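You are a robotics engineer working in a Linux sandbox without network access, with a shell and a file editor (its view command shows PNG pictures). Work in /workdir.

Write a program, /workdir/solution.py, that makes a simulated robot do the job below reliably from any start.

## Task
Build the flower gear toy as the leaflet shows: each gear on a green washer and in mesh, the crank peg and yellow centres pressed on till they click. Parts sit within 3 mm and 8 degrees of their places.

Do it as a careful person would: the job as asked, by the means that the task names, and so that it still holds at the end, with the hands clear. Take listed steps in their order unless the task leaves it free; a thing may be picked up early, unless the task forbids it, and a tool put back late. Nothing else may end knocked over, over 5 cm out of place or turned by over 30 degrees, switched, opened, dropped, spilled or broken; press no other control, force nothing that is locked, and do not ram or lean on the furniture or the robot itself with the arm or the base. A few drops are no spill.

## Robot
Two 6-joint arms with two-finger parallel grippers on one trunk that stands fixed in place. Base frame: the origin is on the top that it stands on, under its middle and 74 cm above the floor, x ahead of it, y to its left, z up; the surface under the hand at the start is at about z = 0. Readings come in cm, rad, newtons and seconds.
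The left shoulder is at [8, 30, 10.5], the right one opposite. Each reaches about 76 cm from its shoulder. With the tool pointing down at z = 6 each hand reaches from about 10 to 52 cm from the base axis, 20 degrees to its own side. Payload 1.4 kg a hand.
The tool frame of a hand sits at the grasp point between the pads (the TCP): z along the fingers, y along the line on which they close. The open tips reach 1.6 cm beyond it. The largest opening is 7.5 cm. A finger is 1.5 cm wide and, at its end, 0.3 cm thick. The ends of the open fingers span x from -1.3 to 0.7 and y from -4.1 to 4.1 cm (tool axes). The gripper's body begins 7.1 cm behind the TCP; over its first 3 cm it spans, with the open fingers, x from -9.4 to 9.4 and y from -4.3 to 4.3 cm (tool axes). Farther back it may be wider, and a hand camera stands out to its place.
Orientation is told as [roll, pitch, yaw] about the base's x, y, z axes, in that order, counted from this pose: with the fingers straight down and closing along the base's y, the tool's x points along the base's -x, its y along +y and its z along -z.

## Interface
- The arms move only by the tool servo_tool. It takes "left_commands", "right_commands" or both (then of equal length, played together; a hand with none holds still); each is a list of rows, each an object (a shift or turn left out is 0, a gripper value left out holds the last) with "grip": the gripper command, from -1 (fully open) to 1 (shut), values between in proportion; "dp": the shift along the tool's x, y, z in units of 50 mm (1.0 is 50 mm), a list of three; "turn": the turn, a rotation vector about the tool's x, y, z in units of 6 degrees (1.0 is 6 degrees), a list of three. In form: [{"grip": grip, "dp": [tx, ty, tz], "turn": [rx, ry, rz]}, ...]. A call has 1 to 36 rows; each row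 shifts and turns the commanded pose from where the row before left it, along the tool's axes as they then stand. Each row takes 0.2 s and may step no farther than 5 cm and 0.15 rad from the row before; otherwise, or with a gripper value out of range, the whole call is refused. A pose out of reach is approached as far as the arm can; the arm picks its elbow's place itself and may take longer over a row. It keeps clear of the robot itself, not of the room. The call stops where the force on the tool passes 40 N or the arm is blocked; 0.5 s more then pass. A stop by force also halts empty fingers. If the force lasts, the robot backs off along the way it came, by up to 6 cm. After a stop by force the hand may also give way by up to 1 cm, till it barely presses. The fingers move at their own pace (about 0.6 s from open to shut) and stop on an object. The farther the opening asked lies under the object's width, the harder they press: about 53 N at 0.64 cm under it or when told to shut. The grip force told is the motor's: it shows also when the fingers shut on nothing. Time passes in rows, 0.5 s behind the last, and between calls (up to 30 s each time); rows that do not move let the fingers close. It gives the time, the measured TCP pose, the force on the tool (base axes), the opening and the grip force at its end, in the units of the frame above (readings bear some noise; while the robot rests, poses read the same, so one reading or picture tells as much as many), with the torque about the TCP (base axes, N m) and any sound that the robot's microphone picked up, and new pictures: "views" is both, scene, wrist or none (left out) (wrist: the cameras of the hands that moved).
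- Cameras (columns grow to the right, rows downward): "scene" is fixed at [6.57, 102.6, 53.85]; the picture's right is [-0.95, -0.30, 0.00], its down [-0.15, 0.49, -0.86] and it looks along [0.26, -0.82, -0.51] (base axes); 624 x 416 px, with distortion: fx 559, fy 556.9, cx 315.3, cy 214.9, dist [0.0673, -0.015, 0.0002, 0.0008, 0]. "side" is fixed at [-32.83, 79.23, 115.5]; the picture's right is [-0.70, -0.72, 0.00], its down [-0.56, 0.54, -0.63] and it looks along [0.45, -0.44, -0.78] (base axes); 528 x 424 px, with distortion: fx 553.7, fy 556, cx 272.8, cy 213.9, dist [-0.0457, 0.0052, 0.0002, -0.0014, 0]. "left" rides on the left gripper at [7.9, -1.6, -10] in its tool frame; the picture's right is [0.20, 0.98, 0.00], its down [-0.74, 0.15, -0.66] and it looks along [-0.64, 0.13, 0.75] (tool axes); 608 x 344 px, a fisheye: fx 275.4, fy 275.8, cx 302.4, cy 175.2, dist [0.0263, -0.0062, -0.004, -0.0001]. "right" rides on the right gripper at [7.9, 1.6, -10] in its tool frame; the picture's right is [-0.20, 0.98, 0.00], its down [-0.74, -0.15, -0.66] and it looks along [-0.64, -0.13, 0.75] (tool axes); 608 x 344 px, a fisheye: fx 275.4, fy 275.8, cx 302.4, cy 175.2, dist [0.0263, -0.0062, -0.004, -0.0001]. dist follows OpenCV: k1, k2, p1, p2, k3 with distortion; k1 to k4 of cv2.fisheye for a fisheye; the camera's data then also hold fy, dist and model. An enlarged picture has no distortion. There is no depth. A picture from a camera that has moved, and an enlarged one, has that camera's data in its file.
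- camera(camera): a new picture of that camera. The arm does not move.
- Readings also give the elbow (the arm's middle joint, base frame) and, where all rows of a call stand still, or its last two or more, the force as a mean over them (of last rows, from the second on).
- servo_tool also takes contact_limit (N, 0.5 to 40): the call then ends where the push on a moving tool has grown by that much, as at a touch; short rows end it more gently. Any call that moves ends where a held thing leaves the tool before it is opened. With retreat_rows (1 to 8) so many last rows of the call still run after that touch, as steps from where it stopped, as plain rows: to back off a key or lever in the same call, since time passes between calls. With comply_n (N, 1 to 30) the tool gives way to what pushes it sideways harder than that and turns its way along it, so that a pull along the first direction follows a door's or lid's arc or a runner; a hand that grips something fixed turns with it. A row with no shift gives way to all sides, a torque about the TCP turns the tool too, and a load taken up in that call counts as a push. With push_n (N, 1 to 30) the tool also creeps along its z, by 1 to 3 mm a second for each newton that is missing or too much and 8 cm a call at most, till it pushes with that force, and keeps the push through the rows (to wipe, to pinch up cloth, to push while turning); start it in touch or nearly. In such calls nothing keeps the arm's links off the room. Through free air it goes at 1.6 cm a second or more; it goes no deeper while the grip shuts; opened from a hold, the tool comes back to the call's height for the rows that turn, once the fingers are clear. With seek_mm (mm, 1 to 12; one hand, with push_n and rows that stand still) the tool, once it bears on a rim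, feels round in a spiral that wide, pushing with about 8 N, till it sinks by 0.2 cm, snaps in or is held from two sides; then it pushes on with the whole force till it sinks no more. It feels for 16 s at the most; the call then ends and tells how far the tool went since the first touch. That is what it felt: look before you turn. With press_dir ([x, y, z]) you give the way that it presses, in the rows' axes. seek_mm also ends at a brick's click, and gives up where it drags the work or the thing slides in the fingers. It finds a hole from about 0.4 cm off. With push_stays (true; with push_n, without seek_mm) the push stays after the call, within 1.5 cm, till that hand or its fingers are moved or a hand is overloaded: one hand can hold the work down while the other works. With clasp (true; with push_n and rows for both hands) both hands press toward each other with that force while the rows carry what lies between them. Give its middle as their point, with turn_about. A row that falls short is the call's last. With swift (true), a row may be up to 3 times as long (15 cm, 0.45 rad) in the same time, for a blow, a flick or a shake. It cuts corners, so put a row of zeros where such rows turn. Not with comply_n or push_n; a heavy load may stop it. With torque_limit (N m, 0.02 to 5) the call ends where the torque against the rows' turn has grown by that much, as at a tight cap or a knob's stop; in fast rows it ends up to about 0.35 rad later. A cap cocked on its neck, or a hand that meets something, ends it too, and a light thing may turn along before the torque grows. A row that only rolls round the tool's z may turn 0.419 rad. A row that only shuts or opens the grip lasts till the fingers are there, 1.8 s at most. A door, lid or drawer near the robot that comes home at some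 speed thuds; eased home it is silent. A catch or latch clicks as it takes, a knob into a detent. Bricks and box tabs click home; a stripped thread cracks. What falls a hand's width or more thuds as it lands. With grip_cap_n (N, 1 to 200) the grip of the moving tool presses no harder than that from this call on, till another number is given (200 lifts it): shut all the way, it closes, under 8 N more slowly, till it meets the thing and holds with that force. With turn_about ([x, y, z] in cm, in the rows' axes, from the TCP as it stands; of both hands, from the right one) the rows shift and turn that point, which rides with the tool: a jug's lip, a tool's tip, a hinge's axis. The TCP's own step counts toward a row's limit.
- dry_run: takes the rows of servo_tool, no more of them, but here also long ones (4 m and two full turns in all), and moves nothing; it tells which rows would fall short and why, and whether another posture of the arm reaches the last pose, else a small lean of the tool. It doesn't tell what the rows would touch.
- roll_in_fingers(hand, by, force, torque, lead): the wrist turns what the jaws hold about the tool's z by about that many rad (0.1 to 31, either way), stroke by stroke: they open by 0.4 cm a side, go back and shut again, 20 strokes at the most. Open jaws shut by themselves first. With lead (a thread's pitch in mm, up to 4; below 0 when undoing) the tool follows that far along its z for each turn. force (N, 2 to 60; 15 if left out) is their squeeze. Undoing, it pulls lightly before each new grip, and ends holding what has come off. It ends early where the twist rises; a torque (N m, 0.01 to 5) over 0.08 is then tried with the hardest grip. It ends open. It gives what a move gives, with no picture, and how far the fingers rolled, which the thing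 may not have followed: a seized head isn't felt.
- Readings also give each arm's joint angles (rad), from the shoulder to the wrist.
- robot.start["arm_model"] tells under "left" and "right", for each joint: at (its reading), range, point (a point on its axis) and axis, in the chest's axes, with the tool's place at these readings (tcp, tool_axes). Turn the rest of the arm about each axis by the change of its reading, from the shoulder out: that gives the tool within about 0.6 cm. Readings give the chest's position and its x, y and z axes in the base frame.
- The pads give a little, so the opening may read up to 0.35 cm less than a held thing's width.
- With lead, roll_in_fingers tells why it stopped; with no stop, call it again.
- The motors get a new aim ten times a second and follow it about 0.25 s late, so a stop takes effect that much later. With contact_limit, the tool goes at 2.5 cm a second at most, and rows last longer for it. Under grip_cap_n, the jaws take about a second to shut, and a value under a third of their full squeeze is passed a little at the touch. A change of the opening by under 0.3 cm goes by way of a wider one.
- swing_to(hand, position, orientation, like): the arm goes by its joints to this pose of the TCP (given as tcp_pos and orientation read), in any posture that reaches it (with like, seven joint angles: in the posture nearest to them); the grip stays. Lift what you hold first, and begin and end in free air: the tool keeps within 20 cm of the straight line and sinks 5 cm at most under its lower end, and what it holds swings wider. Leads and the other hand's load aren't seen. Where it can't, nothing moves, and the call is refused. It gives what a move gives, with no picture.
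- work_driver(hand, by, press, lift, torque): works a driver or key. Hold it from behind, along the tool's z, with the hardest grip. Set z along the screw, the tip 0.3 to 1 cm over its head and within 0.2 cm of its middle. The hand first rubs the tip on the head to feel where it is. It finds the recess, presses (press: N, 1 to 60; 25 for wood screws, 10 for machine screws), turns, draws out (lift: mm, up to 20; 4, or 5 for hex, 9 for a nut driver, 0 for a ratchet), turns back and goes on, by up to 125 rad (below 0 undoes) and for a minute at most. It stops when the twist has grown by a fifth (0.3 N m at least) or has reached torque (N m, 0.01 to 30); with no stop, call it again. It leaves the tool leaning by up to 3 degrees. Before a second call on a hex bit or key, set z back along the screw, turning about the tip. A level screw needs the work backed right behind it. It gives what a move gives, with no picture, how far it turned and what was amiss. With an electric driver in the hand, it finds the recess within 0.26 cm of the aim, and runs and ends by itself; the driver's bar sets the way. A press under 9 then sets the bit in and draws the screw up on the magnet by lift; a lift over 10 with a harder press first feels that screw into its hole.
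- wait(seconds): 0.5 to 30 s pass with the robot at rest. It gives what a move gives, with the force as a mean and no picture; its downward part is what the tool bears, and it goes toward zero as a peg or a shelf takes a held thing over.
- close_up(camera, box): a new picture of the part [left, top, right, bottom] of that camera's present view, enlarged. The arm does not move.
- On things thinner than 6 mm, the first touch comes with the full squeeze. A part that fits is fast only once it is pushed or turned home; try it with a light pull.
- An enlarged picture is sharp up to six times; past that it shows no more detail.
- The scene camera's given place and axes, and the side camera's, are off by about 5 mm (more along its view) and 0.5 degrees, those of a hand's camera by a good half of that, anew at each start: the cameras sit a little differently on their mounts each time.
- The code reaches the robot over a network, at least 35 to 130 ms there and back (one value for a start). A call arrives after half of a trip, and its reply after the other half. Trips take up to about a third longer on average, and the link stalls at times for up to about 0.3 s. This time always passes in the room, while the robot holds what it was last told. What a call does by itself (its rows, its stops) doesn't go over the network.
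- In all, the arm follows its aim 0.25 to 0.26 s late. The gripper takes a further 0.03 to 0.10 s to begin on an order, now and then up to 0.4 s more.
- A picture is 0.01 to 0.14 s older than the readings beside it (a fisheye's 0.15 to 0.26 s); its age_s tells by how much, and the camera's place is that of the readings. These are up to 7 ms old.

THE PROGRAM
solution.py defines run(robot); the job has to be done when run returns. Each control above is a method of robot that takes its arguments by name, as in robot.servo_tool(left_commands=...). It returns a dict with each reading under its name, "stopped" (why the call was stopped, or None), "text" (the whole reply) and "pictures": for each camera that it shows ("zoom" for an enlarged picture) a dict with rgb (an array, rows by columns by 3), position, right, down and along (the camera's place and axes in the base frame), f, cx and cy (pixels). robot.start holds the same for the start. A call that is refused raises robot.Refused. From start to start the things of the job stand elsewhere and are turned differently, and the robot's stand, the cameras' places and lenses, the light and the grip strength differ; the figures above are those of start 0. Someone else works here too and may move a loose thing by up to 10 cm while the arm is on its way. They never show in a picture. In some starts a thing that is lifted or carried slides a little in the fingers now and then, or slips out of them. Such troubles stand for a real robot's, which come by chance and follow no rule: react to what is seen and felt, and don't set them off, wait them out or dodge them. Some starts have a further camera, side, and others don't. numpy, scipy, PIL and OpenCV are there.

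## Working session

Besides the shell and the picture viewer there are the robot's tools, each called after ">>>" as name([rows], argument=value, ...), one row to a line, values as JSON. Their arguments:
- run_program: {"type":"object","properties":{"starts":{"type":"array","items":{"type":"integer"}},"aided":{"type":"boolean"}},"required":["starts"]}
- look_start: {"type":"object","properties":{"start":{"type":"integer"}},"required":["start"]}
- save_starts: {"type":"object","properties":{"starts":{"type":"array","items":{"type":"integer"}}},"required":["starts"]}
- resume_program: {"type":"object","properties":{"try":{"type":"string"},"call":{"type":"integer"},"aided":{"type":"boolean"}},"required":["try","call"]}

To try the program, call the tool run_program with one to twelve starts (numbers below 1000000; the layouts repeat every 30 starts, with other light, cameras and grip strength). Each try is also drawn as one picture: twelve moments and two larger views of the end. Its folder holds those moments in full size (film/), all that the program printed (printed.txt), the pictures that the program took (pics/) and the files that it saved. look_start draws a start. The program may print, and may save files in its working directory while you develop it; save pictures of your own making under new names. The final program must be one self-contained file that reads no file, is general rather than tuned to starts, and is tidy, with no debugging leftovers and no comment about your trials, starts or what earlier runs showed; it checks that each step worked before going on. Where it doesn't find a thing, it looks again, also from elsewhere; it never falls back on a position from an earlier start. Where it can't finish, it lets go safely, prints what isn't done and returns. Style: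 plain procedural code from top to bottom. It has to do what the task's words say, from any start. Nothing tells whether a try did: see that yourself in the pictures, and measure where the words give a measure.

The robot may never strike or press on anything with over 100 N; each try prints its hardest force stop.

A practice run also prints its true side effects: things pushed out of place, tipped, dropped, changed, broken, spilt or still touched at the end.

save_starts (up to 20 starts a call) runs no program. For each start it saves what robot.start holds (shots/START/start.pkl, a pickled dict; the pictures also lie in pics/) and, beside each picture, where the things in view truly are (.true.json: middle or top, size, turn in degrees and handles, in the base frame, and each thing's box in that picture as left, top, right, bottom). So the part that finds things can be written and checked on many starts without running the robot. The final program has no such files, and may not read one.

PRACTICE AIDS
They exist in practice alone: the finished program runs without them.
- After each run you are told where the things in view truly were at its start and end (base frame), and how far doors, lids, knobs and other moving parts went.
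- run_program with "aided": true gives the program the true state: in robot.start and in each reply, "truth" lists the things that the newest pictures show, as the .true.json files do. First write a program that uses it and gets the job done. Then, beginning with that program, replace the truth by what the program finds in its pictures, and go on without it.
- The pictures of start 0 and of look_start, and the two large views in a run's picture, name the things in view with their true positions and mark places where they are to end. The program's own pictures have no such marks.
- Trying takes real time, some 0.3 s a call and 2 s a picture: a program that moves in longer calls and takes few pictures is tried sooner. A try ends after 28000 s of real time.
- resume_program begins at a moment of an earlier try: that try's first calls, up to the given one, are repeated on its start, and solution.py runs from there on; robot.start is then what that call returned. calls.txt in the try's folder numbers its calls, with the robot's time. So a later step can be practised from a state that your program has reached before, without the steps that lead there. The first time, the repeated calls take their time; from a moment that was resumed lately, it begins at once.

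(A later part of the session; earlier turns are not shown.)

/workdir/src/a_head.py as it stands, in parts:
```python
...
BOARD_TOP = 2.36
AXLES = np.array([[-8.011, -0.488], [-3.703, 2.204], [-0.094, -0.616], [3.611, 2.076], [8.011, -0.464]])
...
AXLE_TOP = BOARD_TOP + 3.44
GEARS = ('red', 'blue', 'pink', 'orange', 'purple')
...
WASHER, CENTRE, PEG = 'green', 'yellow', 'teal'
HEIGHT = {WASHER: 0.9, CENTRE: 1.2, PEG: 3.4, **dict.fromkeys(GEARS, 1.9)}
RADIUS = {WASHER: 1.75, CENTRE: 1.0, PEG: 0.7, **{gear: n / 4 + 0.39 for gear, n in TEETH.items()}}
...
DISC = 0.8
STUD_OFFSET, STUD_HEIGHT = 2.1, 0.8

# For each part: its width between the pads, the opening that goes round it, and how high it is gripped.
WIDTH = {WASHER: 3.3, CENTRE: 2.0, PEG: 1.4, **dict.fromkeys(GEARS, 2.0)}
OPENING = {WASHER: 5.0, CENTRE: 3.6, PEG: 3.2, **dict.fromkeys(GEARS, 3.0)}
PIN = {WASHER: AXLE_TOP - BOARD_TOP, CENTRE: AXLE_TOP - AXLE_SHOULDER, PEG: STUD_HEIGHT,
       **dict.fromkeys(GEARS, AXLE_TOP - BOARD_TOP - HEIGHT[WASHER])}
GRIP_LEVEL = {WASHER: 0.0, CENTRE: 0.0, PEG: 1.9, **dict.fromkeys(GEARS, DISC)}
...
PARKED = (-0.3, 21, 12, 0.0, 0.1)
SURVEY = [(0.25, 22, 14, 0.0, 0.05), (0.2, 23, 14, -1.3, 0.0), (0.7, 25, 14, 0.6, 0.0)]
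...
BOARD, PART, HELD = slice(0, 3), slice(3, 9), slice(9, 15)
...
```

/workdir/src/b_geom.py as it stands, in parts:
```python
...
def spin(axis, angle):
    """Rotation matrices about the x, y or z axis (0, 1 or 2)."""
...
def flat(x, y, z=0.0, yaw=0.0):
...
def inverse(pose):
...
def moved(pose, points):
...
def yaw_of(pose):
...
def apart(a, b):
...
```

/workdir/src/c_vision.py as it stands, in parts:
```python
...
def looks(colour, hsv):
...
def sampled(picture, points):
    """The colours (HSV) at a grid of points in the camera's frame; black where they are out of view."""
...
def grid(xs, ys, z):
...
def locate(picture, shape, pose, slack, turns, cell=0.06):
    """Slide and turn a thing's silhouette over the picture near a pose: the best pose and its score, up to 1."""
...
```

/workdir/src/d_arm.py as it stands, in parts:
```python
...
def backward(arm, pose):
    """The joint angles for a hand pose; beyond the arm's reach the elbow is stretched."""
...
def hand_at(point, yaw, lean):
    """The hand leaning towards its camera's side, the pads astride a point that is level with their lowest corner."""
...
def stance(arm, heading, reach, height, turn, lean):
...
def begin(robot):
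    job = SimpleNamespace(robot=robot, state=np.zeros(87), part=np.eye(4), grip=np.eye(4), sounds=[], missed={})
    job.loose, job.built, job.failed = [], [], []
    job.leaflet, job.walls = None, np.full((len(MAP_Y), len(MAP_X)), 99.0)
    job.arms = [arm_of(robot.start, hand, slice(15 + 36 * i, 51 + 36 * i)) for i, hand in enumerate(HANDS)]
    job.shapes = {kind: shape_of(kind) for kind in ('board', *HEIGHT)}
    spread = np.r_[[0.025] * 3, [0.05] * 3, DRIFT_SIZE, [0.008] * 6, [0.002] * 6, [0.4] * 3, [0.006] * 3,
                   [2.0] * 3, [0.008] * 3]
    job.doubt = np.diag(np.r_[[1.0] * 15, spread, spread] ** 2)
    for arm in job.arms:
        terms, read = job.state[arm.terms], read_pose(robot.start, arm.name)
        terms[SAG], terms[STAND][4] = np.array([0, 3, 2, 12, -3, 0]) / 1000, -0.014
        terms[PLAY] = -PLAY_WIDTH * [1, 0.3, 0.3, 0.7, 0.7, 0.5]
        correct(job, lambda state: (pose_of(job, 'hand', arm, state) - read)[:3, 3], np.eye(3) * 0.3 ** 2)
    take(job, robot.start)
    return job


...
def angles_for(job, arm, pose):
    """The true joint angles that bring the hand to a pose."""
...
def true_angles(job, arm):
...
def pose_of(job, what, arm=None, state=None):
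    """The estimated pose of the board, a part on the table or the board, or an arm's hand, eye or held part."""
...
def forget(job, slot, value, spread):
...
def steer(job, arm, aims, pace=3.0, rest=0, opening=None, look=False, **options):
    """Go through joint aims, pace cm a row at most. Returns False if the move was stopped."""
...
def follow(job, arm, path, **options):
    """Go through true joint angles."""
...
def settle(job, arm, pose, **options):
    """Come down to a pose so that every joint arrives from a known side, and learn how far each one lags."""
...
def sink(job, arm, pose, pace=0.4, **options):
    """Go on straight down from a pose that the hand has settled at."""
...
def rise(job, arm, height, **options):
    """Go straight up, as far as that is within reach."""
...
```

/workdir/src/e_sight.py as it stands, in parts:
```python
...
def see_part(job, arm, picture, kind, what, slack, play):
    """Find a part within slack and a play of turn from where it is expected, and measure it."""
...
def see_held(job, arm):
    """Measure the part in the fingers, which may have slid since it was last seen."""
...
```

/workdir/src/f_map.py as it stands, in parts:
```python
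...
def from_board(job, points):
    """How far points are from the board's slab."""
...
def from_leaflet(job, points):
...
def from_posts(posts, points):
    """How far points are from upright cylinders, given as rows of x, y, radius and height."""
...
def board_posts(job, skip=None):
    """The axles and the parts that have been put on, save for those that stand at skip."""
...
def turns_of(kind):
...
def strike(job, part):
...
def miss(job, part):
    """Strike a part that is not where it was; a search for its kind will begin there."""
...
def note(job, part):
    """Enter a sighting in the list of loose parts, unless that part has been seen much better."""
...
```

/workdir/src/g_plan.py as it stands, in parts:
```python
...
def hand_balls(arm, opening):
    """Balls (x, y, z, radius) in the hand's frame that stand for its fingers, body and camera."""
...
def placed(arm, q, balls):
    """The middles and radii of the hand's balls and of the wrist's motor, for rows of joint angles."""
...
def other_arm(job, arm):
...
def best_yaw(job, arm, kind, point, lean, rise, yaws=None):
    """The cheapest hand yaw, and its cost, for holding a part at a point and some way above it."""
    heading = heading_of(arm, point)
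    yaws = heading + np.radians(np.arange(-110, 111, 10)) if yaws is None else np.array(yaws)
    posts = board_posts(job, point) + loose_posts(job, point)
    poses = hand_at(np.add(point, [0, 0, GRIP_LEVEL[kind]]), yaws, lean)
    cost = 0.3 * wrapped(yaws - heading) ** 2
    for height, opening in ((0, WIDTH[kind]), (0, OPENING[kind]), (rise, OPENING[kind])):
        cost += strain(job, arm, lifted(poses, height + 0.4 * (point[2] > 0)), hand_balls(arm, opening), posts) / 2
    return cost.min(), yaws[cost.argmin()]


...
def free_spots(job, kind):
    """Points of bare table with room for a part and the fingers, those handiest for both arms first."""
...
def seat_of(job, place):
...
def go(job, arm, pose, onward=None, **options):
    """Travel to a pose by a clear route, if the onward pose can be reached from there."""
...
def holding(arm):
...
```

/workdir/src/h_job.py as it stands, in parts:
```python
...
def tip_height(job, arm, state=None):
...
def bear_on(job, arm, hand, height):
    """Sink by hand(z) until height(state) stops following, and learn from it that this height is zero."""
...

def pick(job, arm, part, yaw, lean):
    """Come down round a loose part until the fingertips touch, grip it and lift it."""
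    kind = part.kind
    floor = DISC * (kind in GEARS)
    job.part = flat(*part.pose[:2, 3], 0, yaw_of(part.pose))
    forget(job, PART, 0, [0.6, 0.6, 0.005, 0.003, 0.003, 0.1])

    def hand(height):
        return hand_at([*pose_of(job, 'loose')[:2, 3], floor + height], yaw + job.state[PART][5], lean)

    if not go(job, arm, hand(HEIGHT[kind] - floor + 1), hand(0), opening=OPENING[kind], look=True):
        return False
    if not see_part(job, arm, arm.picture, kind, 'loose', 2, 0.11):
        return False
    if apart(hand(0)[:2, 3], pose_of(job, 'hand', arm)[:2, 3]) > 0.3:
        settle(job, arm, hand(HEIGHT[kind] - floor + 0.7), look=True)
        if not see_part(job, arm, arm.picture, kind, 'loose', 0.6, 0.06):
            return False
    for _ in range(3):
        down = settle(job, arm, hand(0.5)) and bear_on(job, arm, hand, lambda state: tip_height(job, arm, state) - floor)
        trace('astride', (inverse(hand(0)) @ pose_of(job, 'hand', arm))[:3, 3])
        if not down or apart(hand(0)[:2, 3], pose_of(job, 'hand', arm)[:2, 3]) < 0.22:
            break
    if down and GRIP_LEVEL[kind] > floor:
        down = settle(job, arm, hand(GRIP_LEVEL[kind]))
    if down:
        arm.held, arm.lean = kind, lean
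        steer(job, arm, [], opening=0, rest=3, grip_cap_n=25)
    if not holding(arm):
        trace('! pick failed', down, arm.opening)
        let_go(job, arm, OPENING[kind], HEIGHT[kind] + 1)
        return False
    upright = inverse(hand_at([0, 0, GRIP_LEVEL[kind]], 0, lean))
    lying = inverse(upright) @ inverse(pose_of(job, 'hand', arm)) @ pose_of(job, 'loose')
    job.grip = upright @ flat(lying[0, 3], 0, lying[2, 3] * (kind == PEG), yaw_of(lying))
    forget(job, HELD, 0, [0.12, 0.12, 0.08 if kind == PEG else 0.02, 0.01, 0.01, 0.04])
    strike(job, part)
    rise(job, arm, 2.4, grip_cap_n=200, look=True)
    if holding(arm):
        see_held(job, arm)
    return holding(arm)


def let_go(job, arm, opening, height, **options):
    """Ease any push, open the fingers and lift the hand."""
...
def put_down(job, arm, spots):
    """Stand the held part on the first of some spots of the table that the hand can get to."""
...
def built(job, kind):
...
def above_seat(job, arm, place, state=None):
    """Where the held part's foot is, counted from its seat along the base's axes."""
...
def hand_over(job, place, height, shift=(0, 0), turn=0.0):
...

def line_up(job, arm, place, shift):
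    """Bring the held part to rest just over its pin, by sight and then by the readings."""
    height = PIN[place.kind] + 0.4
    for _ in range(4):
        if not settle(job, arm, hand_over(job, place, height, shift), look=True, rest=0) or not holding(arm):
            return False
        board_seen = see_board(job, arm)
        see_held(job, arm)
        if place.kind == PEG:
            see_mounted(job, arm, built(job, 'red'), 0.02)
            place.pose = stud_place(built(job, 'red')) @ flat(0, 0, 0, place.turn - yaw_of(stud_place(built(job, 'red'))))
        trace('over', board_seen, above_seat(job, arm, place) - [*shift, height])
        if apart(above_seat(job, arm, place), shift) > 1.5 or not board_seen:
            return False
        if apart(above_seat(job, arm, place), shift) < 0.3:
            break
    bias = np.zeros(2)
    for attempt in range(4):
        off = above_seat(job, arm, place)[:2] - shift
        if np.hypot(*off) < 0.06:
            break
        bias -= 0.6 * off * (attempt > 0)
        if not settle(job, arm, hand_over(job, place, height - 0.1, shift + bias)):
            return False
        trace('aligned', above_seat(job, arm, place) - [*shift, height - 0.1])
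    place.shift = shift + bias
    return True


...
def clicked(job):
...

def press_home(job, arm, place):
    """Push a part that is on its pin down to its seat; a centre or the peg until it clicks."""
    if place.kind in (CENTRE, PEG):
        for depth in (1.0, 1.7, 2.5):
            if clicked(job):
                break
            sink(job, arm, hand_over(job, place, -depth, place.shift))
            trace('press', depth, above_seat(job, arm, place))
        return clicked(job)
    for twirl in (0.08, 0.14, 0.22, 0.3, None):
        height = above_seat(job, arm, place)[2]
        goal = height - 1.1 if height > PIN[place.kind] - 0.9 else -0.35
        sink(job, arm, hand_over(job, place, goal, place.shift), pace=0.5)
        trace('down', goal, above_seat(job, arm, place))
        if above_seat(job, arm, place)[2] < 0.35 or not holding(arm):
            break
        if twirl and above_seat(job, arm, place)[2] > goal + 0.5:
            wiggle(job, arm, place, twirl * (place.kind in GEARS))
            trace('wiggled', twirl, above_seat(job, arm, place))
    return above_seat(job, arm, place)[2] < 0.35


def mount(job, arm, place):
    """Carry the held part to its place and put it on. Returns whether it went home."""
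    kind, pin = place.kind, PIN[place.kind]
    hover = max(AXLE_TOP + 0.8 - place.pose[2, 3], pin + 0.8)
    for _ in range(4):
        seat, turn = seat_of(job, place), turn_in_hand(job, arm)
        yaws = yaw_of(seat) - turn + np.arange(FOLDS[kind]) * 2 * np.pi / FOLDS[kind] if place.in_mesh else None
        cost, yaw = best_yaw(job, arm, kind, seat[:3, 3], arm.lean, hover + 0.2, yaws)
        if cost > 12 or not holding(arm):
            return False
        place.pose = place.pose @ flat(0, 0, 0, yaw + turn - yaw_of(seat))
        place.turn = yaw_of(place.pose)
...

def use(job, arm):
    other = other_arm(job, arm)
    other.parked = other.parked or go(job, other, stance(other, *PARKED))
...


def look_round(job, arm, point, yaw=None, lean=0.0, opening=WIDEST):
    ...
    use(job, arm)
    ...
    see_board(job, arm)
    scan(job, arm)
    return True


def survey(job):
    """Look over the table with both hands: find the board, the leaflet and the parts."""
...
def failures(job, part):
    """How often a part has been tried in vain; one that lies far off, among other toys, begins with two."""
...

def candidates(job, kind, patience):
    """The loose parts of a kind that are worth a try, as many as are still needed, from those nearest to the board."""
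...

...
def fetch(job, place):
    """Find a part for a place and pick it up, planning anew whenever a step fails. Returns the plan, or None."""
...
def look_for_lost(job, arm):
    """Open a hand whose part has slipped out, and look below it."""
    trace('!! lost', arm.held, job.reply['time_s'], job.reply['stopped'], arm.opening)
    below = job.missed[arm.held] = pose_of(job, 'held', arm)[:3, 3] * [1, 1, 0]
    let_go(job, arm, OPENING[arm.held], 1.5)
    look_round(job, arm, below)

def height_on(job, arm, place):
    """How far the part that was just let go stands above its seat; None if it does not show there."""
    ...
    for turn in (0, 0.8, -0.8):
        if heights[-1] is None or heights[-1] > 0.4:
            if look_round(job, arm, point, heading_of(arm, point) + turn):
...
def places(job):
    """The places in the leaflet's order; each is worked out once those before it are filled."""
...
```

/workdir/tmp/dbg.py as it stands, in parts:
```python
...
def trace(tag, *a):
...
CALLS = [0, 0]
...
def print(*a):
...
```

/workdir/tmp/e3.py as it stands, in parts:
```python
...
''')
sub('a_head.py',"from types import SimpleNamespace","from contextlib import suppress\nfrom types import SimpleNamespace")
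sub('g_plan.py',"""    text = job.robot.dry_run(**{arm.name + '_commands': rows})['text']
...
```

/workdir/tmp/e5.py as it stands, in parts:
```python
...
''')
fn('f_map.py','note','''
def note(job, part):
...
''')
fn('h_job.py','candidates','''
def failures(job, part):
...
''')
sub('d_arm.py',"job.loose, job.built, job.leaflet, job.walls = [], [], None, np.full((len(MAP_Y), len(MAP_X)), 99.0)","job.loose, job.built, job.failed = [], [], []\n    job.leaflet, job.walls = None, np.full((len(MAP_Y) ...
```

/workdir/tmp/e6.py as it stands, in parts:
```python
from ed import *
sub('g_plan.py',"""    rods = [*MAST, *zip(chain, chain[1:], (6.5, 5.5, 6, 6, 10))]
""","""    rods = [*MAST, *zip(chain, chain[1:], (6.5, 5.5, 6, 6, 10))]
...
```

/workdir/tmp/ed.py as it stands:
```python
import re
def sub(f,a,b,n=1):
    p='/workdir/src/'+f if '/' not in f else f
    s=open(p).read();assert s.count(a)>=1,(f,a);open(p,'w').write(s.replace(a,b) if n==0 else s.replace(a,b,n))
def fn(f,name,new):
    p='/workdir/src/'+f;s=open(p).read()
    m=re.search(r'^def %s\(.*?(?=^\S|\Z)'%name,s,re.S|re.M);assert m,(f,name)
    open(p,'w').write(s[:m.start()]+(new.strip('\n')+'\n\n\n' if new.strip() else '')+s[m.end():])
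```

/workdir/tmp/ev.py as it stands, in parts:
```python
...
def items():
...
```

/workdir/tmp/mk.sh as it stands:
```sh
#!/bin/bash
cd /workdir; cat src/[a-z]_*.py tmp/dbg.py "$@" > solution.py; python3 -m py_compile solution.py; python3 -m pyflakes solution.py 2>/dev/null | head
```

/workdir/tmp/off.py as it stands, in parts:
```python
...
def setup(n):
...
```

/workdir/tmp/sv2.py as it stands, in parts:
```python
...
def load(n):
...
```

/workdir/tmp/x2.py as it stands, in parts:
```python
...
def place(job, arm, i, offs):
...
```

```bash
cd /workdir; for f in runs/02[3-6]_*/log.txt; do grep -h "^   mount \|sunk\|wiggled\|== placed\| press " $f | awk -v f=$(basename $(dirname $f)) '{if($1=="mount"){k=$2; s=""} else if($1=="=="){ if (n>1) print f, k, s; n=0} else {s=s" | "$0; n++}}' | sed 's/  */ /g; s/pin [0-9.]*//g' | cut -c1-330; done | grep -v "yellow | sunk [^|]*| press 1.0 [^|]*$" | grep -v "teal | sunk [^|]*| press 1.0 [^|]*$" | head -70
```

```text
023_start1 pink | sunk [-0.08 0.11 1.93]  | wiggled 0.08 [-0.05 0.06 1.92] | wiggled 0.14 [-0.06 0.02 1.89] | wiggled 0.22 [-0.05 0.08 1.18]
023_start1 red | sunk [ 0.1 -0.05 1.95]  | wiggled 0.08 [-0.04 0.1 1.13]
023_start1 orange | sunk [ 0.34 -0.18 2.43]  | sunk [-0.02 0.04 1.45] 
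023_start1 yellow | sunk [ 0.38 -0.08 0.61]  | sunk [0.01 0.06 0.06] 
023_start2 teal | sunk [-0.13 -0. 0.36]  | press 1.0 [-0.17 0.02 0.25] | press 1.7 [-0.19 0.03 0.17] | press 2.5 [-0.34 0.09 0.01] | sunk [ 0.12 -0.01 0.12]  | press 1.0 [ 0.13 -0.02 -0.4 ]
023_start2 yellow | sunk [ 0.07 -0.02 0.56]  | sunk [-0.06 0.06 0.13] 
023_start24 orange | sunk [0.02 0.16 1.9 ]  | wiggled 0.08 [-0. -0.01 1.31]
023_start24 yellow | sunk [-0.01 0.09 0.74]  | sunk [-0. 0.09 0.67]  | sunk [0.07 0.23 0.65]  | sunk [-0.07 0.01 0.07] 
023_start24 yellow | sunk [ 0.12 -0.04 0.51]  | sunk [0.01 0.05 0.05] 
023_start5 pink | sunk [0.09 0.09 1.95]  | wiggled 0.08 [0.01 0.05 1.49]
023_start5 blue | sunk [ 0.12 -0.01 1.97]  | wiggled 0.08 [ 0.03 -0.06 1.35]
023_start5 yellow | sunk [-0.13 0.2 0.64]  | sunk [-0.05 0.01 0.04] 
023_start7 teal | sunk [-0.13 0.03 0.3 ]  | press 1.0 [-0.11 0.07 0.22] | press 1.7 [-0.12 0.1 0.16] | press 2.5 [-0.27 0.21 -0.05] | sunk [-0.02 0.14 0.29]  | press 1.0 [-0.07 0.14 0.2 ] | press 1.7 [-0.07 0.17 0.14] | press 2.5 [-0.17 0.25 0.01] | sunk [ 0.16 -0.08 0.03]  | press 1.0 [ 0.17 -0.06 -0.47]
023_start7 yellow | sunk [-0.02 0.21 0.5 ]  | sunk [-0.03 0.04 0.02] 
025_start19 pink | sunk [ 0.18 -0.22 2.52]  | sunk [ 0.1 -0.08 1.98]  | wiggled 0.08 [0.07 0.06 1.49]
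025_start19 blue | sunk [0.17 0.05 1.99]  | wiggled 0.08 [0.04 0.04 1.48]
025_start19 yellow | sunk [0.05 0.07 0.67]  | sunk [0.08 0.21 0.61]  | sunk [0.12 0.23 0.61]  | sunk [-0.05 -0.44 0.55]  | sunk [-0.32 0.1 0.59]  | sunk [0.15 0.01 0.57]  | sunk [0.04 0.49 0.62]  | sunk [ 0.01 -0.1 0.06] 
025_start19 yellow | sunk [0.18 0.07 0.64]  | sunk [ 0.01 -0.07 0.07] 
025_start36 teal | sunk [ 0.03 -0.01 0.2 ]  | press 1.0 [-0.01 -0.01 0.11] | press 1.7 [-0.01 -0.01 -0. ] | press 2.5 [-0.01 0.02 -0.08] | sunk [-0.08 0.05 0.21]  | press 1.0 [-0.12 0.06 0.09] | press 1.7 [-0.11 0.06 0.03] | press 2.5 [-0.13 0.05 -0.05] | sunk [0.13 0. 0.21]  | press 1.0 [ 0.28 0.05 -0.4 ] | press 1.7 [ 0.29 0.0
025_start36 yellow | sunk [0.02 0.13 0.69]  | sunk [-0.03 0.03 0.63]  | sunk [-0.04 0.21 0.61]  | sunk [-0.12 -0.07 0.05] 
025_start38 green | sunk [0.02 0.13 3.5 ]  | sunk [-0.15 -0.09 2.35] 
025_start38 purple | sunk [0.02 0.19 1.99]  | wiggled 0.08 [ 0.06 -0.01 1.7 ]
025_start4 green | sunk [ 0.05 -0.28 3.34]  | sunk [-0.08 0.12 2.29] 
025_start4 yellow | sunk [ 0.08 -0.05 0.63]  | sunk [ 0.21 -0.21 0.62]  | sunk [ 0.08 -0.09 0.53]  | sunk [-0.07 0.08 0.07] 
025_start4 yellow | sunk [-0.06 0.01 0.63]  | sunk [-0.07 0.09 0.11] 
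025_start40 red | sunk [0.16 0.08 2. ]  | wiggled 0.08 [0.05 0.13 1.59]
025_start40 orange | sunk [-0.03 -0.15 2.56]  | sunk [-0.07 0.1 1.94]  | wiggled 0.08 [0.01 0.06 1.74]
025_start40 teal | sunk [ 0.03 -0.04 0.49]  | press 1.0 [-0.03 -0.03 0.12] | press 1.7 [-0.05 -0.01 -0.23]
025_start40 yellow | sunk [-0.17 0.12 0.58]  | sunk [-0.08 0.04 0.07] 
025_start41 purple | sunk [0.2 0.17 2.54]  | sunk [-0.04 -0.02 1.53] 
025_start41 orange | sunk [0.08 0.05 2.02]  | wiggled 0.08 [-0.01 -0. 2. ] | wiggled 0.14 [ 0.01 -0.05 2. ] | wiggled 0.22 [-0.01 -0.02 2.06] | wiggled 0.3 [ 0.03 -0.02 2.05] | sunk [0.11 0.06 1.93]  | wiggled 0.08 [-0.02 -0.05 2.03] | wiggled 0.14 [-0.04 -0.04 2.01] | wiggled 0.22 [0.07 0.02 2.05] | wiggled 0.3 [-0.04 0.07 1.41
025_start41 blue | sunk [0.09 0.07 1.95]  | wiggled 0.08 [0.03 0.09 1.32]
025_start41 yellow | sunk [-0.04 0.09 0.6 ]  | sunk [-0.04 0.17 0.62]  | sunk [-0.14 0.14 0.59]  | sunk [ 0.03 -0.03 0.09] 
025_start41 yellow | sunk [0.05 0.05 0.58]  | sunk [-0.06 0. 0.11] 
025_start7 orange | sunk [ 0.07 -0.08 1.97]  | wiggled 0.08 [0.02 0.08 1.48]
025_start7 teal | sunk [-0.13 0.09 0.5 ]  | sunk [ 0.02 -0.02 0.22]  | press 1.0 [ 0.03 -0.02 -0.11]
026_start19 blue | sunk [0.07 0.12 1.98]  | wiggled 0.08 [0.07 0.07 1.29]
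026_start19 yellow | sunk [ 0.02 -0.1 0.58]  | sunk [-0.03 0.03 0.08] 
026_start19 yellow | sunk [ 0.09 -0.04 0.59]  | sunk [-0.04 0.09 0.17]  | press 1.0 [-0.01 0.07 0.05]
026_start19 yellow | sunk [-0.01 0.06 0.66]  | sunk [-0.05 -0.06 0.08] 
026_start38 red | sunk [-0.14 -0.01 1.98]  | wiggled 0.08 [0.02 0.07 1.28]
026_start38 orange | sunk [ 0.04 -0.03 1.95]  | wiggled 0.08 [0.12 0.11 1.33]
026_start38 yellow | sunk [ 0.08 -0.14 0.62]  | sunk [-0.08 0.16 0.08] 
026_start38 yellow | sunk [0.04 0.26 0.54]  | sunk [0.25 0.25 0.62]  | sunk [-0.03 0.11 0.04] 
026_start40 orange | sunk [-0.05 -0. 2.02]  | wiggled 0.08 [0.09 0.15 1.12]
026_start40 teal | sunk [-0.2 -0.02 0.47]  | press 1.0 [-0.22 -0.03 0.14] | press 1.7 [-0.22 0.01 -0.19]
026_start42 red | sunk [-0.02 -0.09 1.98]  | wiggled 0.08 [0.04 0.1 1.3 ]
026_start42 orange | sunk [ 0.03 -0.12 2.59]  | sunk [0.02 0.03 2.01]  | wiggled 0.08 [0.11 0.13 1.42]
026_start42 teal | sunk [-0.01 0.1 0.48]  | press 1.0 [0.01 0.15 0.28] | press 1.7 [0.02 0.16 0.13] | press 2.5 [ 0.05 0.2 -0.24]
026_start42 yellow | sunk [0.01 0.12 0.67]  | sunk [-0.03 0.07 0.63]  | sunk [-0.01 0.15 0.59]  | sunk [ 0.07 -0.01 0.05] 
026_start43 red | sunk [-0.03 -0.04 1.98]  | wiggled 0.08 [0.04 0.08 1.24]
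026_start43 yellow | sunk [0.03 0.08 0.65]  | sunk [0.05 0.21 0.56]  | sunk [0.09 0.15 0.59]  | sunk [-0.08 -0.03 0.06] 
026_start44 purple | sunk [-0.01 0.2 1.98]  | wiggled 0.08 [-0.07 -0.03 1.11]
026_start44 orange | sunk [-0. -0.02 2.03]  | wiggled 0.08 [-0.09 -0.09 2.01] | wiggled 0.14 [-0.09 -0.12 2.06] | wiggled 0.22 [ 0.09 -0. 2.07] | wiggled 0.3 [ 0.07 -0.01 2. ] | sunk [0. 0.13 1.34] 
026_start44 teal | sunk [ 0. -0.11 0.43]  | press 1.0 [ 0.01 -0.06 -0.07] | press 1.7 [ 0.03 -0.08 -0.25]
026_start44 yellow | sunk [0.12 0.29 0.6 ]  | sunk [-0.07 -0.12 0.61]  | sunk [0.1 0.03 0.56]  | sunk [-0.05 -0. 0.08] 
026_start44 yellow | sunk [0.05 0.13 0.6 ]  | sunk [-0.07 0.01 0.05] 
026_start45 pink | sunk [0.13 0.06 1.89]  | wiggled 0.08 [0.06 0.06 1.36]
026_start45 yellow | sunk [-0.03 0.08 0.72]  | sunk [ 0.05 -0.07 0.31]  | press 1.0 [ 0.03 -0.04 0. ]
026_start45 yellow | sunk [ 0.13 -0.03 0.72]  | sunk [0. 0.02 0.06] 
026_start46 green | sunk [0.07 0.28 3.49]  | sunk [-0.16 -0. 2.15] 
026_start46 pink | sunk [ 0.01 -0.08 1.97]  | wiggled 0.08 [0.03 0.05 1.25]
026_start46 yellow | sunk [0. 0.12 0.63]  | sunk [-0.07 -0.04 0.1 ] 
```

```bash
cd /workdir; cat tmp/off.py; ls shots | tr '\n' ' '; ls shots/0; python3 - <<'E'
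import json
t=json.load(open('/workdir/shots/19/pics/000_scene.true.json')) if __import__('os').path.exists('/workdir/shots/19/pics/000_scene.true.json') else None
print(str(t)[:1800])
E
ls shots/19 shots/19/pics
```

```text
from tr import *
import json
np.set_printoptions(precision=2,suppress=True,linewidth=200)
def things(n):
    T={}
    for f in glob.glob('/workdir/shots/%d/pics/*.true.json'%n):
        for t in json.load(open(f))['things']: T[(t['name'],tuple(t['centre']))]=t
    return list(T.values())
def setup(n):
    job=begin(SimpleNamespace(start=pickle.load(open('/workdir/shots/%d/start.pkl'%n,'rb'))))
    job.wood=np.ones((len(MAP_Y),len(MAP_X)),bool)
    for t in things(n):
        x,y,_=t['centre'];yaw=np.radians(t['yaw'])
        if t['name']=='gear board': job.state[BOARD]=[x,y,yaw]
        elif 'washer' in t['name']: k=WASHER
        elif 'centre' in t['name']: k=CENTRE
        elif 'peg' in t['name']: k=PEG
        elif 'petal' in t['name']: k='purple' if t['size'][0]>6.3 else 'pink' if t['size'][0]>5.3 else 'blue'
        else: 
            k=None
            if 'leaflet' in t['name']: job.lt=t
            continue
        if t['name']!='gear board': job.loose.append(SimpleNamespace(kind=k,pose=flat(x,y,0,yaw),range=20,picture=0))
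    return job
if __name__=='__main__':
    job=setup(19)
    part=min(job.loose,key=lambda p:apart(p.pose[:2,3],(-3.9,-21.8)))
    for arm in job.arms:
        for lean in LEANS:
            c,y=best_yaw(job,arm,WASHER,part.pose[:3,3],lean,2.3,grip_yaws(part))
            print(arm.name,round(np.degrees(lean)),round(c,2),round(np.degrees(wrapped(y-heading_of(arm,part.pose[:3,3])))))
    place=SimpleNamespace(kind=WASHER,pose=flat(*AXLES[0],BOARD_TOP))
    for i in range(5):
        place.pose=flat(*AXLES[i],BOARD_TOP);p=plan_for(job,part,place);print(seat_of(job,place)[:2,3],p.arm.name,p.cost,p.lean,p.spot)
    print([t for t in things(19) if 'washer' not in t['name'] and 'gear' not in t['name'] and 'centre' not in t['name']])
0 1 10 11 12 13 14 15 16 17 18 19 2 20 21 22 23 24 25 26 27 28 29 3 4 5 6 7 8 9 pics
start.pkl
{'time_s': 0.0, 'things': [{'name': 'gear board', 'centre': [24.9, 7.5, 2.9], 'size': [26.0, 13.2, 5.8], 'yaw': -140.0, 'tilt': 0, 'foot_top_z': [0.0, 5.8], 'box': [205, 219, 357, 287]}, {'name': 'leaf washer', 'centre': [46.0, 10.4, 0.5], 'size': [3.3, 3.4, 0.9], 'yaw': 29.0, 'tilt': 0, 'foot_top_z': [0.0, 0.9], 'box': [149, 263, 171, 274]}, {'name': 'petal gear', 'centre': [49.1, 39.2, 1.0], 'size': [6.7, 6.7, 1.9], 'yaw': 90.0, 'tilt': 0, 'foot_top_z': [0.0, 1.9], 'box': [65, 342, 130, 378]}, {'name': 'leaf washer', 'centre': [32.6, -1.1, 0.5], 'size': [3.3, 3.4, 0.9], 'yaw': 61.0, 'tilt': 0, 'foot_top_z': [0.0, 0.9], 'box': [231, 239, 250, 246]}, {'name': 'petal gear', 'centre': [35.6, 23.0, 1.0], 'size': [4.7, 4.7, 1.9], 'yaw': -73.0, 'tilt': 0, 'foot_top_z': [0.0, 1.9], 'box': [205, 283, 237, 304]}, {'name': 'leaf washer', 'centre': [-3.9, -21.8, 0.5], 'size': [3.3, 3.4, 0.9], 'yaw': -37.0, 'tilt': 0, 'foot_top_z': [0.0, 0.9]}, {'name': 'petal gear',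 'centre': [49.7, 17.0, 1.0], 'size': [5.7, 5.5, 1.9], 'yaw': -162.0, 'tilt': 0, 'foot_top_z': [0.0, 1.9], 'box': [107, 273, 148, 295]}, {'name': 'leaf washer', 'centre': [16.7, -20.5, 0.5], 'size': [3.3, 3.4, 0.9], 'yaw': -89.0, 'tilt': 0, 'foot_top_z': [0.0, 0.9], 'box': [303, 211, 315, 217]}, {'name': 'petal gear', 'centre': [24.4, 35.5, 1.0], 'size': [4.7, 4.7, 1.9], 'yaw': 128.0, 'tilt': 0, 'foot_top_z': [0.0, 1.9], 'box': [289, 315, 327, 341]}, {'name': 'leaf washer', 'centre': [4.4, -10.2, 0.5], 'size': [3.3, 3.4, 0.9], 'yaw': -31.0, 'tilt': 0, 'foot_top_z': [0.0, 0.9], 'box': [367, 221, 384, 228]}, {'name': 'petal gear', 'centre': [17.2, 20.7, 1.0], 'size': [6.7, 6.7, 1.9], 'yaw': -135.0, 'tilt': 0, 'foot_top_z': [0.0, 1.9], 'box': [320, 271, 364, 294]}, {'name': 'flower centre', 'centre': [11.1, -5.6, 0.6], 's
shots/19:
pics
start.pkl

shots/19/pics:
000_left.json
000_left.png
000_left.true.json
000_right.json
000_right.png
000_right.true.json
000_scene.json
000_scene.png
000_scene.true.json
000_side.json
000_side.png
000_side.true.json
```

```bash
cd /workdir/tmp; cat > lf.py <<'E'
from off import *
import re
L={}
for f in sorted(glob.glob('/workdir/runs/02*_start*/log.txt')):
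    n=int(f.split('start')[1].split('/')[0])
    m=re.findall(r'leaflet ([\d.]+) \[\s*(\S+)\s+(\S+)\s*\] (\S+)',open(f).read())
    if m: L[n%30]=[float(x) for x in m[-1]]
for n in sorted(L):
    job=setup(n);s,x,y,yaw=L[n];job.leaflet=flat(x,y,0,np.radians(yaw));out=[]
    for arm in job.arms:
        row=[]
        for stances in (SURVEY,[(heading + 0.45, reach, 17, turn + 0.6, 0.3) for heading, reach, _, turn, _ in SURVEY]):
            qs=[arm.q]+[backward(arm,stance(arm,*p)) for p in [*stances,PARKED]]
            path=np.vstack([np.linspace(a,b,20) for a,b in zip(qs,qs[1:])])
            pts,r=placed(arm,path,hand_balls(arm,7.5));d=(from_leaflet(job,pts)-r).min(1)
            row+=[d[0],d[15:].min()]
        out.append(np.round(row,1))
    print(n,L[n],*out)
E
python3 lf.py
```

```text
0 [0.7962146, 53.5, 31.5, 4.0] [11.8 22.4 11.8 24.6] [33.7 27.  33.7 29.4]
1 [0.91688573, 53.5, 18.0, -8.0] [12.8 23.3 12.8 25.6] [21.5 18.8 21.5 20.6]
2 [0.8928387, 52.5, 24.5, 6.000000000000001] [ 9.6 20.8  9.6 23. ] [26.2 26.6 26.2 28.4]
3 [0.9624797, 51.0, 1.0, -4.0] [11.3 21.6 11.3 24. ] [ 8.3 18.3  8.3 20.5]
4 [0.9968773, 54.0, -0.5, 0.0] [12.4 22.6 12.4 25. ] [12.4 22.7 12.4 25. ]
5 [0.9069221, 50.0, -5.0, 46.0] [5.3 3.6 5.3 5.2] [21.2 21.9 21.2 25.9]
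6 [0.95191675, 52.5, 15.0, -2.0] [11.  21.6 11.  24.1] [18.5 21.1 18.5 22.5]
7 [0.8628354, 54.5, 32.5, 2.0] [12.7 23.2 12.7 25.5] [35.3 26.8 35.3 28.8]
8 [0.9270565, 53.0, 15.0, -6.000000000000001] [12.5 22.9 12.5 25.2] [18.5 19.2 18.5 20.9]
9 [0.9778539, 53.0, -6.0, 4.0] [10.1 19.8 10.1 21.9] [13.3 23.2 13.3 25.4]
10 [0.965435, 40.5, 1.0, -2.0] [ 2.5 11.8  2.5 14.2] [ 4.1 10.1  4.1 12.4]
11 [0.97367847, 55.5, -5.0, 6.000000000000001] [11.5 21.  11.5 22.9] [15.6 26.  15.6 28.3]
12 [0.9098177, 53.0, 5.0, -6.000000000000001] [13.  23.7 13.  26.1] [ 8.9 18.8  8.9 20.8]
13 [0.91291976, 55.0, 3.5, 10.0] [ 9.  19.6  9.  21.3] [17.5 28.  17.5 30.2]
14 [0.97134364, 51.0, -3.0, 2.0] [ 9.3 19.2  9.3 21.4] [11.1 20.9 11.1 23.2]
15 [0.95927966, 54.0, 6.5, 6.000000000000001] [ 9.9 20.6  9.9 22.7] [15.3 25.7 15.3 28. ]
16 [0.93090856, 48.0, 12.0, 0.0] [ 7.2 17.4  7.2 19.8] [15.3 17.8 15.3 19.9]
17 [0.84912, 48.5, 26.5, 12.0] [ 5.9 17.4  5.9 18.9] [26.9 27.4 26.9 29.5]
19 [0.93009603, 46.5, 1.5, -40.0] [19.8 22.5 19.8 26.4] [2.2 2.4 2.2 4.4]
24 [0.9218826, 55.0, 11.0, 8.0] [10.4 21.3 10.4 23.2] [17.6 28.1 17.6 30.4]
```

```bash
cd /workdir/tmp; cp -r ../src ../old/src_026; cat > e7.py <<'E'
from ed import *
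fn('h_job.py','wiggle','''
def wiggle(job, arm, place, attempt):
    """Press lightly while the part turns to and fro and goes round its pin, in a circle or a star, wider each time."""
    height = above_seat(job, arm, place)[2] - 0.6 - 0.08 * attempt
    radius, twirl = 0.15 + 0.05 * attempt, (0.08 + 0.07 * attempt) * (place.kind in GEARS)
    path = []
    for angle in np.linspace(0, 2 * np.pi, 9):
        shift = spin(2, angle * (1 + 2 * (attempt % 2)))[:2, 0] * radius
        path.append(angles_for(job, arm, hand_over(job, place, height, shift, twirl * np.sin(angle))))
    follow(job, arm, path, pace=0.15)
''')
fn('h_job.py','press_home','''
def press_home(job, arm, place):
    """Push a part that is on its pin down to its seat; a centre or the peg until it clicks."""
    if place.kind in (CENTRE, PEG):
        for depth in (1.0, 1.7, 2.5):
            if clicked(job):
                break
            sink(job, arm, hand_over(job, place, -depth, place.shift))
            trace('press', depth, above_seat(job, arm, place))
        return clicked(job)
    for attempt in range(5):
        height = above_seat(job, arm, place)[2]
        goal = height - 1.1 if height > PIN[place.kind] - 0.9 else -0.35
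        sink(job, arm, hand_over(job, place, goal, place.shift), pace=0.5)
        trace('down', goal, above_seat(job, arm, place))
        if above_seat(job, arm, place)[2] < 0.35 or not holding(arm):
            break
        if attempt < 4 and above_seat(job, arm, place)[2] > goal + 0.5:
            wiggle(job, arm, place, attempt)
            trace('wiggled', attempt, above_seat(job, arm, place))
    return above_seat(job, arm, place)[2] < 0.35
''')
sub('g_plan.py','0.4 * (point[2] > 0)','0.4 * (point[2] > 1)')
E
python3 e7.py; ./mk.sh; python3 slide.py 026 | tail -30
```

```text
026_start19 -0.06 -0.05 -0.12 -0.51 -0.05 -0.07 -0.0 0.0 0.01 0.02 -0.28 0.02 -0.01 -0.02 -0.05 -0.02
     ('first', 'green', [-0.34, 0.11, -0.02, 0.28, -0.22, -161.55])
     ('first', 'pink', [-0.32, 0.03, -0.02, 0.05, 0.44, 105.25])
     ('first', 'teal', [-0.22, 0.03, 0.17, -0.08, -0.05, -2.74])
026_start38 -0.06 -0.1 -0.12 -0.14 -0.13 -0.05 -0.05 -0.04 -0.08 -0.02 0.14 -0.01 -0.04 -0.01 -0.04 -0.01
     ('first', 'teal', [-0.0, -0.03, 0.19, 0.05, 0.0, -3.45])
026_start40 -0.05 -0.11 -0.05 -0.15 -0.1 -0.05 -0.02 -0.06 -0.06 -0.13 -0.23 0.02 -0.01 0.02 -0.03 -0.01
     ('first', 'teal', [-0.23, 0.0, 0.26, -0.0, -0.0, -54.14])
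026_start42 -0.05 -0.06 -0.04 -0.09 -0.05 -0.04 0.03 -0.04 0.09 -0.03 0.11 0.11 0.01 -0.01 -0.06 -0.01
     ('first', 'blue', [-0.36, 0.03, -0.0, 0.02, 0.48, 8.56])
026_start43 -0.08 -0.05 -0.03 -0.14 -0.18 -0.0 0.02 -0.02 0.06 0.01 0.06 0.02 -0.01 -0.09 -0.02 -0.06
     ('first', 'teal', [0.03, 0.0, 0.2, -0.0, 0.0, -43.76])
026_start44 -0.08 -0.05 -0.06 -0.04 -0.17 -0.04 -0.04 -0.04 -0.03 0.06 0.09 -0.01 -0.0 0.0 0.04 -0.02
     ('first', 'orange', [-0.32, 0.03, -0.01, 0.06, 0.36, 76.24])
     ('first', 'teal', [-0.15, 0.03, 0.41, -0.16, -0.05, 67.18])
     ('first', 'yellow', [-0.39, -0.01, -0.0, 0.05, -0.01, 63.17])
026_start45 -0.33 -0.06 -0.04 -0.06 -0.06 -0.02 -0.05 -0.05 0.01 0.04 0.02 -0.02 -0.01 -0.02 -0.03 -0.01
     ('first', 'teal', [0.09, -0.01, 0.37, 0.01, 0.02, -1.58])
026_start46 0.02 -0.07 -0.07 -0.04 -0.15 0.03 0.0 0.04 0.04 -0.07 0.16 0.02 -0.02 -0.09 -0.03 -0.02
```

```bash
cd /workdir/tmp; cat > e8.py <<'E'
from ed import *
fn('f_map.py','scan','''
def blobs(hsv, kind, cell):
    """The middles, in cm from the first cell, of the patches that have a part's colour and roughly its size."""
    mask = cv2.morphologyEx(looks(kind, hsv).astype(np.uint8), cv2.MORPH_OPEN, np.ones((3, 3)))
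    _, _, boxes, middles = cv2.connectedComponentsWithStats(mask)
    size = boxes[1:, 4] * (cell / RADIUS[kind]) ** 2
    return middles[1:][(size > 1) & (size < 7 * max(1, HEIGHT[kind] / RADIUS[kind]))] * cell


def scan(job, view, level=0.0):
    """Bring the list of the parts that lie loose on the table, or on the board's level, up to date with a picture."""
    eye = pose_of(job, 'eye', view)
    cell, steps = 0.15, np.arange(-42, 42, 0.15)
    cells = grid(steps + eye[0, 3], steps + eye[1, 3], level + 0.6)
    hsv = sampled(view.picture, moved(inverse(eye), cells))
    bare = looks('wood', hsv)
    for part in job.loose if level == 0 else []:
        near = np.linalg.norm(cells[..., :2] - part.pose[:2, 3], axis=-1) < RADIUS[part.kind] / 2 + 0.05 * part.range
        if near.any() and bare[near].mean() > 0.97:
            miss(job, part)
    for kind in HEIGHT:
        for middle in blobs(hsv, kind, cell):
            spot = cells[0, 0] + [*middle, 0]
            ray = np.linspace(spot, eye[:3, 3], 80)
            hidden = min(from_board(job, ray).min(), from_leaflet(job, ray).min() + 0.5,
                         from_posts(board_posts(job), ray).min()) < 0.1
            if hidden or apart(spot, job.state[BOARD]) > 62 or level > 0 and from_board(job, spot * [1, 1, 0]) > 0:
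                continue
            guess = inverse(eye) @ flat(*spot[:2], level)
            pose, score = locate(view.picture, job.shapes[kind], guess, 3, turns_of(kind), 0.09)
            trace('blob', kind, spot[:2], round(score, 2), round(np.linalg.norm(pose[:3, 3])))
            if score > 0.5:
                note(job, SimpleNamespace(kind=kind, pose=eye @ pose, range=np.linalg.norm(pose[:3, 3]) / score ** 2,
                                          picture=view.picture))
''')
sub('d_arm.py','job.loose, job.built, job.failed = [], [], []','job.loose, job.built, job.failed, job.dropped = [], [], [], False')
sub('h_job.py','''    scan(job, arm)
    return True''','''    scan(job, arm)
    if job.dropped:
        scan(job, arm, BOARD_TOP)
    return True''')
fn('h_job.py','pick','''
def pick(job, arm, part, yaw, lean):
    """Come down round a loose part until the fingertips touch, grip it and lift it."""
    kind = part.kind
    rim = DISC * (kind in GEARS)
    floor = part.pose[2, 3] + rim
    job.part = flat(*part.pose[:3, 3], yaw_of(part.pose))
    forget(job, PART, 0, [0.6, 0.6, 0.005, 0.003, 0.003, 0.1])

    def hand(height):
        return hand_at([*pose_of(job, 'loose')[:2, 3], floor + height], yaw + job.state[PART][5], lean)

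    def astray():
        return apart(hand(0)[:2, 3], pose_of(job, 'hand', arm)[:2, 3])

    def gap(state):
        return tip_height(job, arm, state) - floor

    if not go(job, arm, hand(HEIGHT[kind] - rim + 1), hand(0), opening=OPENING[kind], look=True):
        return False
    if not see_part(job, arm, arm.picture, kind, 'loose', 2, 0.11):
        return False
    if astray() > 0.3:
        settle(job, arm, hand(HEIGHT[kind] - rim + 0.7), look=True)
        if not see_part(job, arm, arm.picture, kind, 'loose', 0.6, 0.06):
            return False
    for _ in range(3):
        down = settle(job, arm, hand(0.5)) and bear_on(job, arm, hand, gap)
        trace('astride', (inverse(hand(0)) @ pose_of(job, 'hand', arm))[:3, 3])
        if not down or astray() < 0.22:
            break
    if down and GRIP_LEVEL[kind] > rim:
        down = settle(job, arm, hand(GRIP_LEVEL[kind]))
    if not (down and take_hold(job, arm, kind)):
        trace('! pick failed', down, arm.opening)
        let_go(job, arm, OPENING[kind], HEIGHT[kind] + 1)
        return False
    upright = inverse(hand_at([0, 0, GRIP_LEVEL[kind]], 0, lean))
    lying = inverse(upright) @ inverse(pose_of(job, 'hand', arm)) @ pose_of(job, 'loose')
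    arm.lean, job.grip = lean, upright @ flat(lying[0, 3], 0, lying[2, 3] * (kind == PEG), yaw_of(lying))
    forget(job, HELD, 0, [0.12, 0.12, 0.08 if kind == PEG else 0.02, 0.01, 0.01, 0.04])
    strike(job, part)
    rise(job, arm, 2.4, grip_cap_n=200, look=True)
    if holding(arm):
        see_held(job, arm)
    return holding(arm)


def take_hold(job, arm, kind):
    """Shut the fingers gently. Returns whether they stopped at the part's width."""
    arm.held = kind
    steer(job, arm, [], opening=0, rest=3, grip_cap_n=25)
    return holding(arm)
''')
sub('h_job.py','''    below = job.missed[arm.held] = pose_of(job, 'held', arm)[:3, 3] * [1, 1, 0]
''','''    below = job.missed[arm.held] = pose_of(job, 'held', arm)[:3, 3] * [1, 1, 0]
    job.dropped = True
''')
sub('h_job.py','''    hover = max(AXLE_TOP + 0.8 - place.pose[2, 3], pin + 0.8)
''','''    hover = hover_height(place)
''')
sub('h_job.py','''def line_up(''','''def hover_height(place):
    return max(AXLE_TOP - place.pose[2, 3], PIN[place.kind]) + 0.8


def line_up(''')
fn('h_job.py','bring','''
def leave_seated(job, arm, place):
    """Let go of a part on its pin and look at it; while it stands too high, take hold of it and press it home."""
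    kind = place.kind
    for _ in range(4):
        let_go(job, arm, WIDTH[kind] + 1, max(HEIGHT[kind] - GRIP_LEVEL[kind], PIN[kind]) + 0.9, look=True)
        height = height_on(job, arm, place)
        trace('placed', job, place, height)
        if clicked(job) or height is None or height < 0.45:
            return clicked(job) or height is not None
        there = go(job, arm, hand_over(job, place, height + hover_height(place)), opening=WIDTH[kind] + 1)
        if there and settle(job, arm, hand_over(job, place, height)) and take_hold(job, arm, kind):
            steer(job, arm, [], opening=0, rest=2, grip_cap_n=200)
            press_home(job, arm, place)
    return False


def set_aside(job, arm, spots=()):
    """Free a hand: stand its part on the table, or look for it if it has slipped out."""
    if holding(arm):
        rise(job, arm, 1.5)
        put_down(job, arm, [*spots, *free_spots(job, arm.held)])
    if arm.held is not None:
        look_for_lost(job, arm)


def bring(job, place):
    """Fetch a part and put it on its place, beginning anew whenever that fails."""
    for _ in range(8):
        plan = fetch(job, place)
        if plan is None:
            break
        if plan.spot is not None:
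            set_aside(job, plan.arm, [plan.spot])
        elif not mount(job, plan.arm, place):
            set_aside(job, plan.arm)
        else:
            job.built.append(place)
            if leave_seated(job, plan.arm, place):
                return True
            job.built.pop()
            job.missed[place.kind], job.dropped = seat_of(job, place)[:3, 3] * [1, 1, 0], True
    return False
''')
fn('h_job.py','run','''
def build(job):
    """Fill the places in their order, as far as that succeeds."""
    if not survey(job):
        print('The board was not found.')
        return
    for place in places(job):
        if not bring(job, place):
            print(f'The {NAMES[place.kind]} could not be found or not be put on.')
            return


def run(robot):
    job = begin(robot)
    try:
        build(job)
    except (robot.Refused, np.linalg.LinAlgError) as error:
        print('Stopped early:', error)
    for arm in job.arms:
        with suppress(robot.Refused, np.linalg.LinAlgError):
            set_aside(job, arm)
    for arm in job.arms:
        with suppress(robot.Refused, np.linalg.LinAlgError):
            park(job, arm)
    missing = [f'{still_needed(job, kind)} x {name}' for kind, name in NAMES.items() if still_needed(job, kind)]
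    print('Not done, still to be put on: ' + ', '.join(missing) if missing else 'Done: the toy is built.')
''')
fn('h_job.py','use','''
def park(job, arm):
    arm.parked = arm.parked or go(job, arm, stance(arm, *PARKED))
''')
sub('h_job.py','''    use(job, arm)
    opening =''','''    park(job, other_arm(job, arm))
    arm.parked = False
    opening =''')
fn('h_job.py','candidates','''
def still_needed(job, kind):
    return (len(AXLES) if kind in (WASHER, CENTRE) else 1) - sum(place.kind == kind for place in job.built)


def candidates(job, kind, patience):
    """The loose parts of a kind that are worth a try, as many as are still needed, the nearest to the board first."""
    parts = [part for part in job.loose if part.kind == kind and failures(job, part) < patience]
    return sorted(parts, key=lambda part: apart(part.pose[:2, 3], job.state[BOARD]))[:still_needed(job, kind)]
''')
sub('a_head.py','''HEIGHT = {WASHER''','''NAMES = {WASHER: 'green washer', **{gear: gear + ' gear' for gear in GEARS}, PEG: 'crank peg', CENTRE: 'yellow centre'}
HEIGHT = {WASHER''')
E
python3 e8.py; grep -n "use(" ../src/*.py; ./mk.sh
```

```text
(no output)
```

```bash
cd /workdir/tmp; cat > e9.py <<'E'
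from ed import *
fn('h_job.py','leave_seated','''
def leave_seated(job, arm, place):
    """Let go of a part on its pin, and press it again while it shows too high. Returns as height_on does."""
    kind = place.kind
    for attempt in range(4):
        let_go(job, arm, WIDTH[kind] + 1, max(HEIGHT[kind] - GRIP_LEVEL[kind], PIN[kind]) + 0.9, look=True)
        height = height_on(job, arm, place)
        trace('placed', job, place, height)
        if clicked(job):
            return 0.0
        if height is None or height < SEATED or attempt == 3:
            return height
        there = go(job, arm, hand_over(job, place, height + hover_height(place)), opening=WIDTH[kind] + 1)
        if there and settle(job, arm, hand_over(job, place, height)) and take_hold(job, arm, kind):
            steer(job, arm, [], opening=0, rest=2, grip_cap_n=200)
            press_home(job, arm, place)
''')
sub('h_job.py','''            if leave_seated(job, plan.arm, place):
                return True
            job.built.pop()
''','''            height = leave_seated(job, plan.arm, place)
            if height is not None and height < SEATED:
                return True
            job.built.pop()
            if height is not None:
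                break
''')
sub('h_job.py','heights[-1] > 0.4','heights[-1] > SEATED')
sub('a_head.py','''STUD_OFFSET, STUD_HEIGHT = 2.1, 0.8
''','''STUD_OFFSET, STUD_HEIGHT = 2.1, 0.8
SEATED = 0.42
''')
E
python3 e9.py; cat > inj.py <<'E'


_rng = np.random.default_rng(int(os.getcwd().split('start')[-1].split('/')[0]) if 'start' in os.getcwd() else int(np.random.rand() * 1e6))
DROPS = {int(k): float(_rng.uniform(0.1, 1.0)) for k in [_rng.integers(0, 5), _rng.integers(2, 5), _rng.integers(5, 10), _rng.integers(11, 16)]}
print('   drops', DROPS, os.getcwd())
_follow = follow
def follow(job, arm, path, **options):
    import inspect
    callers = [f.function for f in inspect.stack()[1:3]]
    if callers == ['go', 'mount'] and len(job.built) in DROPS and holding(arm):
        share = DROPS.pop(len(job.built))
        full = np.vstack([np.linspace(a, b, 2 + int(np.abs(b - a).max() / 0.05))[1:] for a, b in zip([true_angles(job, arm), *path], path)])
        _follow(job, arm, list(full[:max(int(len(full) * share), 1)]))
        steer(job, arm, [], opening=5, rest=3)
        steer(job, arm, [], opening=0, rest=4)
        print('!! test drop', arm.held, round(share, 2), pose_of(job, 'held', arm)[:3, 3], 'from board %.1f' % from_board(job, pose_of(job, 'held', arm)[:3, 3] * [1, 1, 0]))
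        CALLS[1] = job.reply['time_s']
        arm.aim, arm.in_step = arm.q, False
        return False
    return _follow(job, arm, path, **options)
E
./mk.sh
```

```text
(no output)
```

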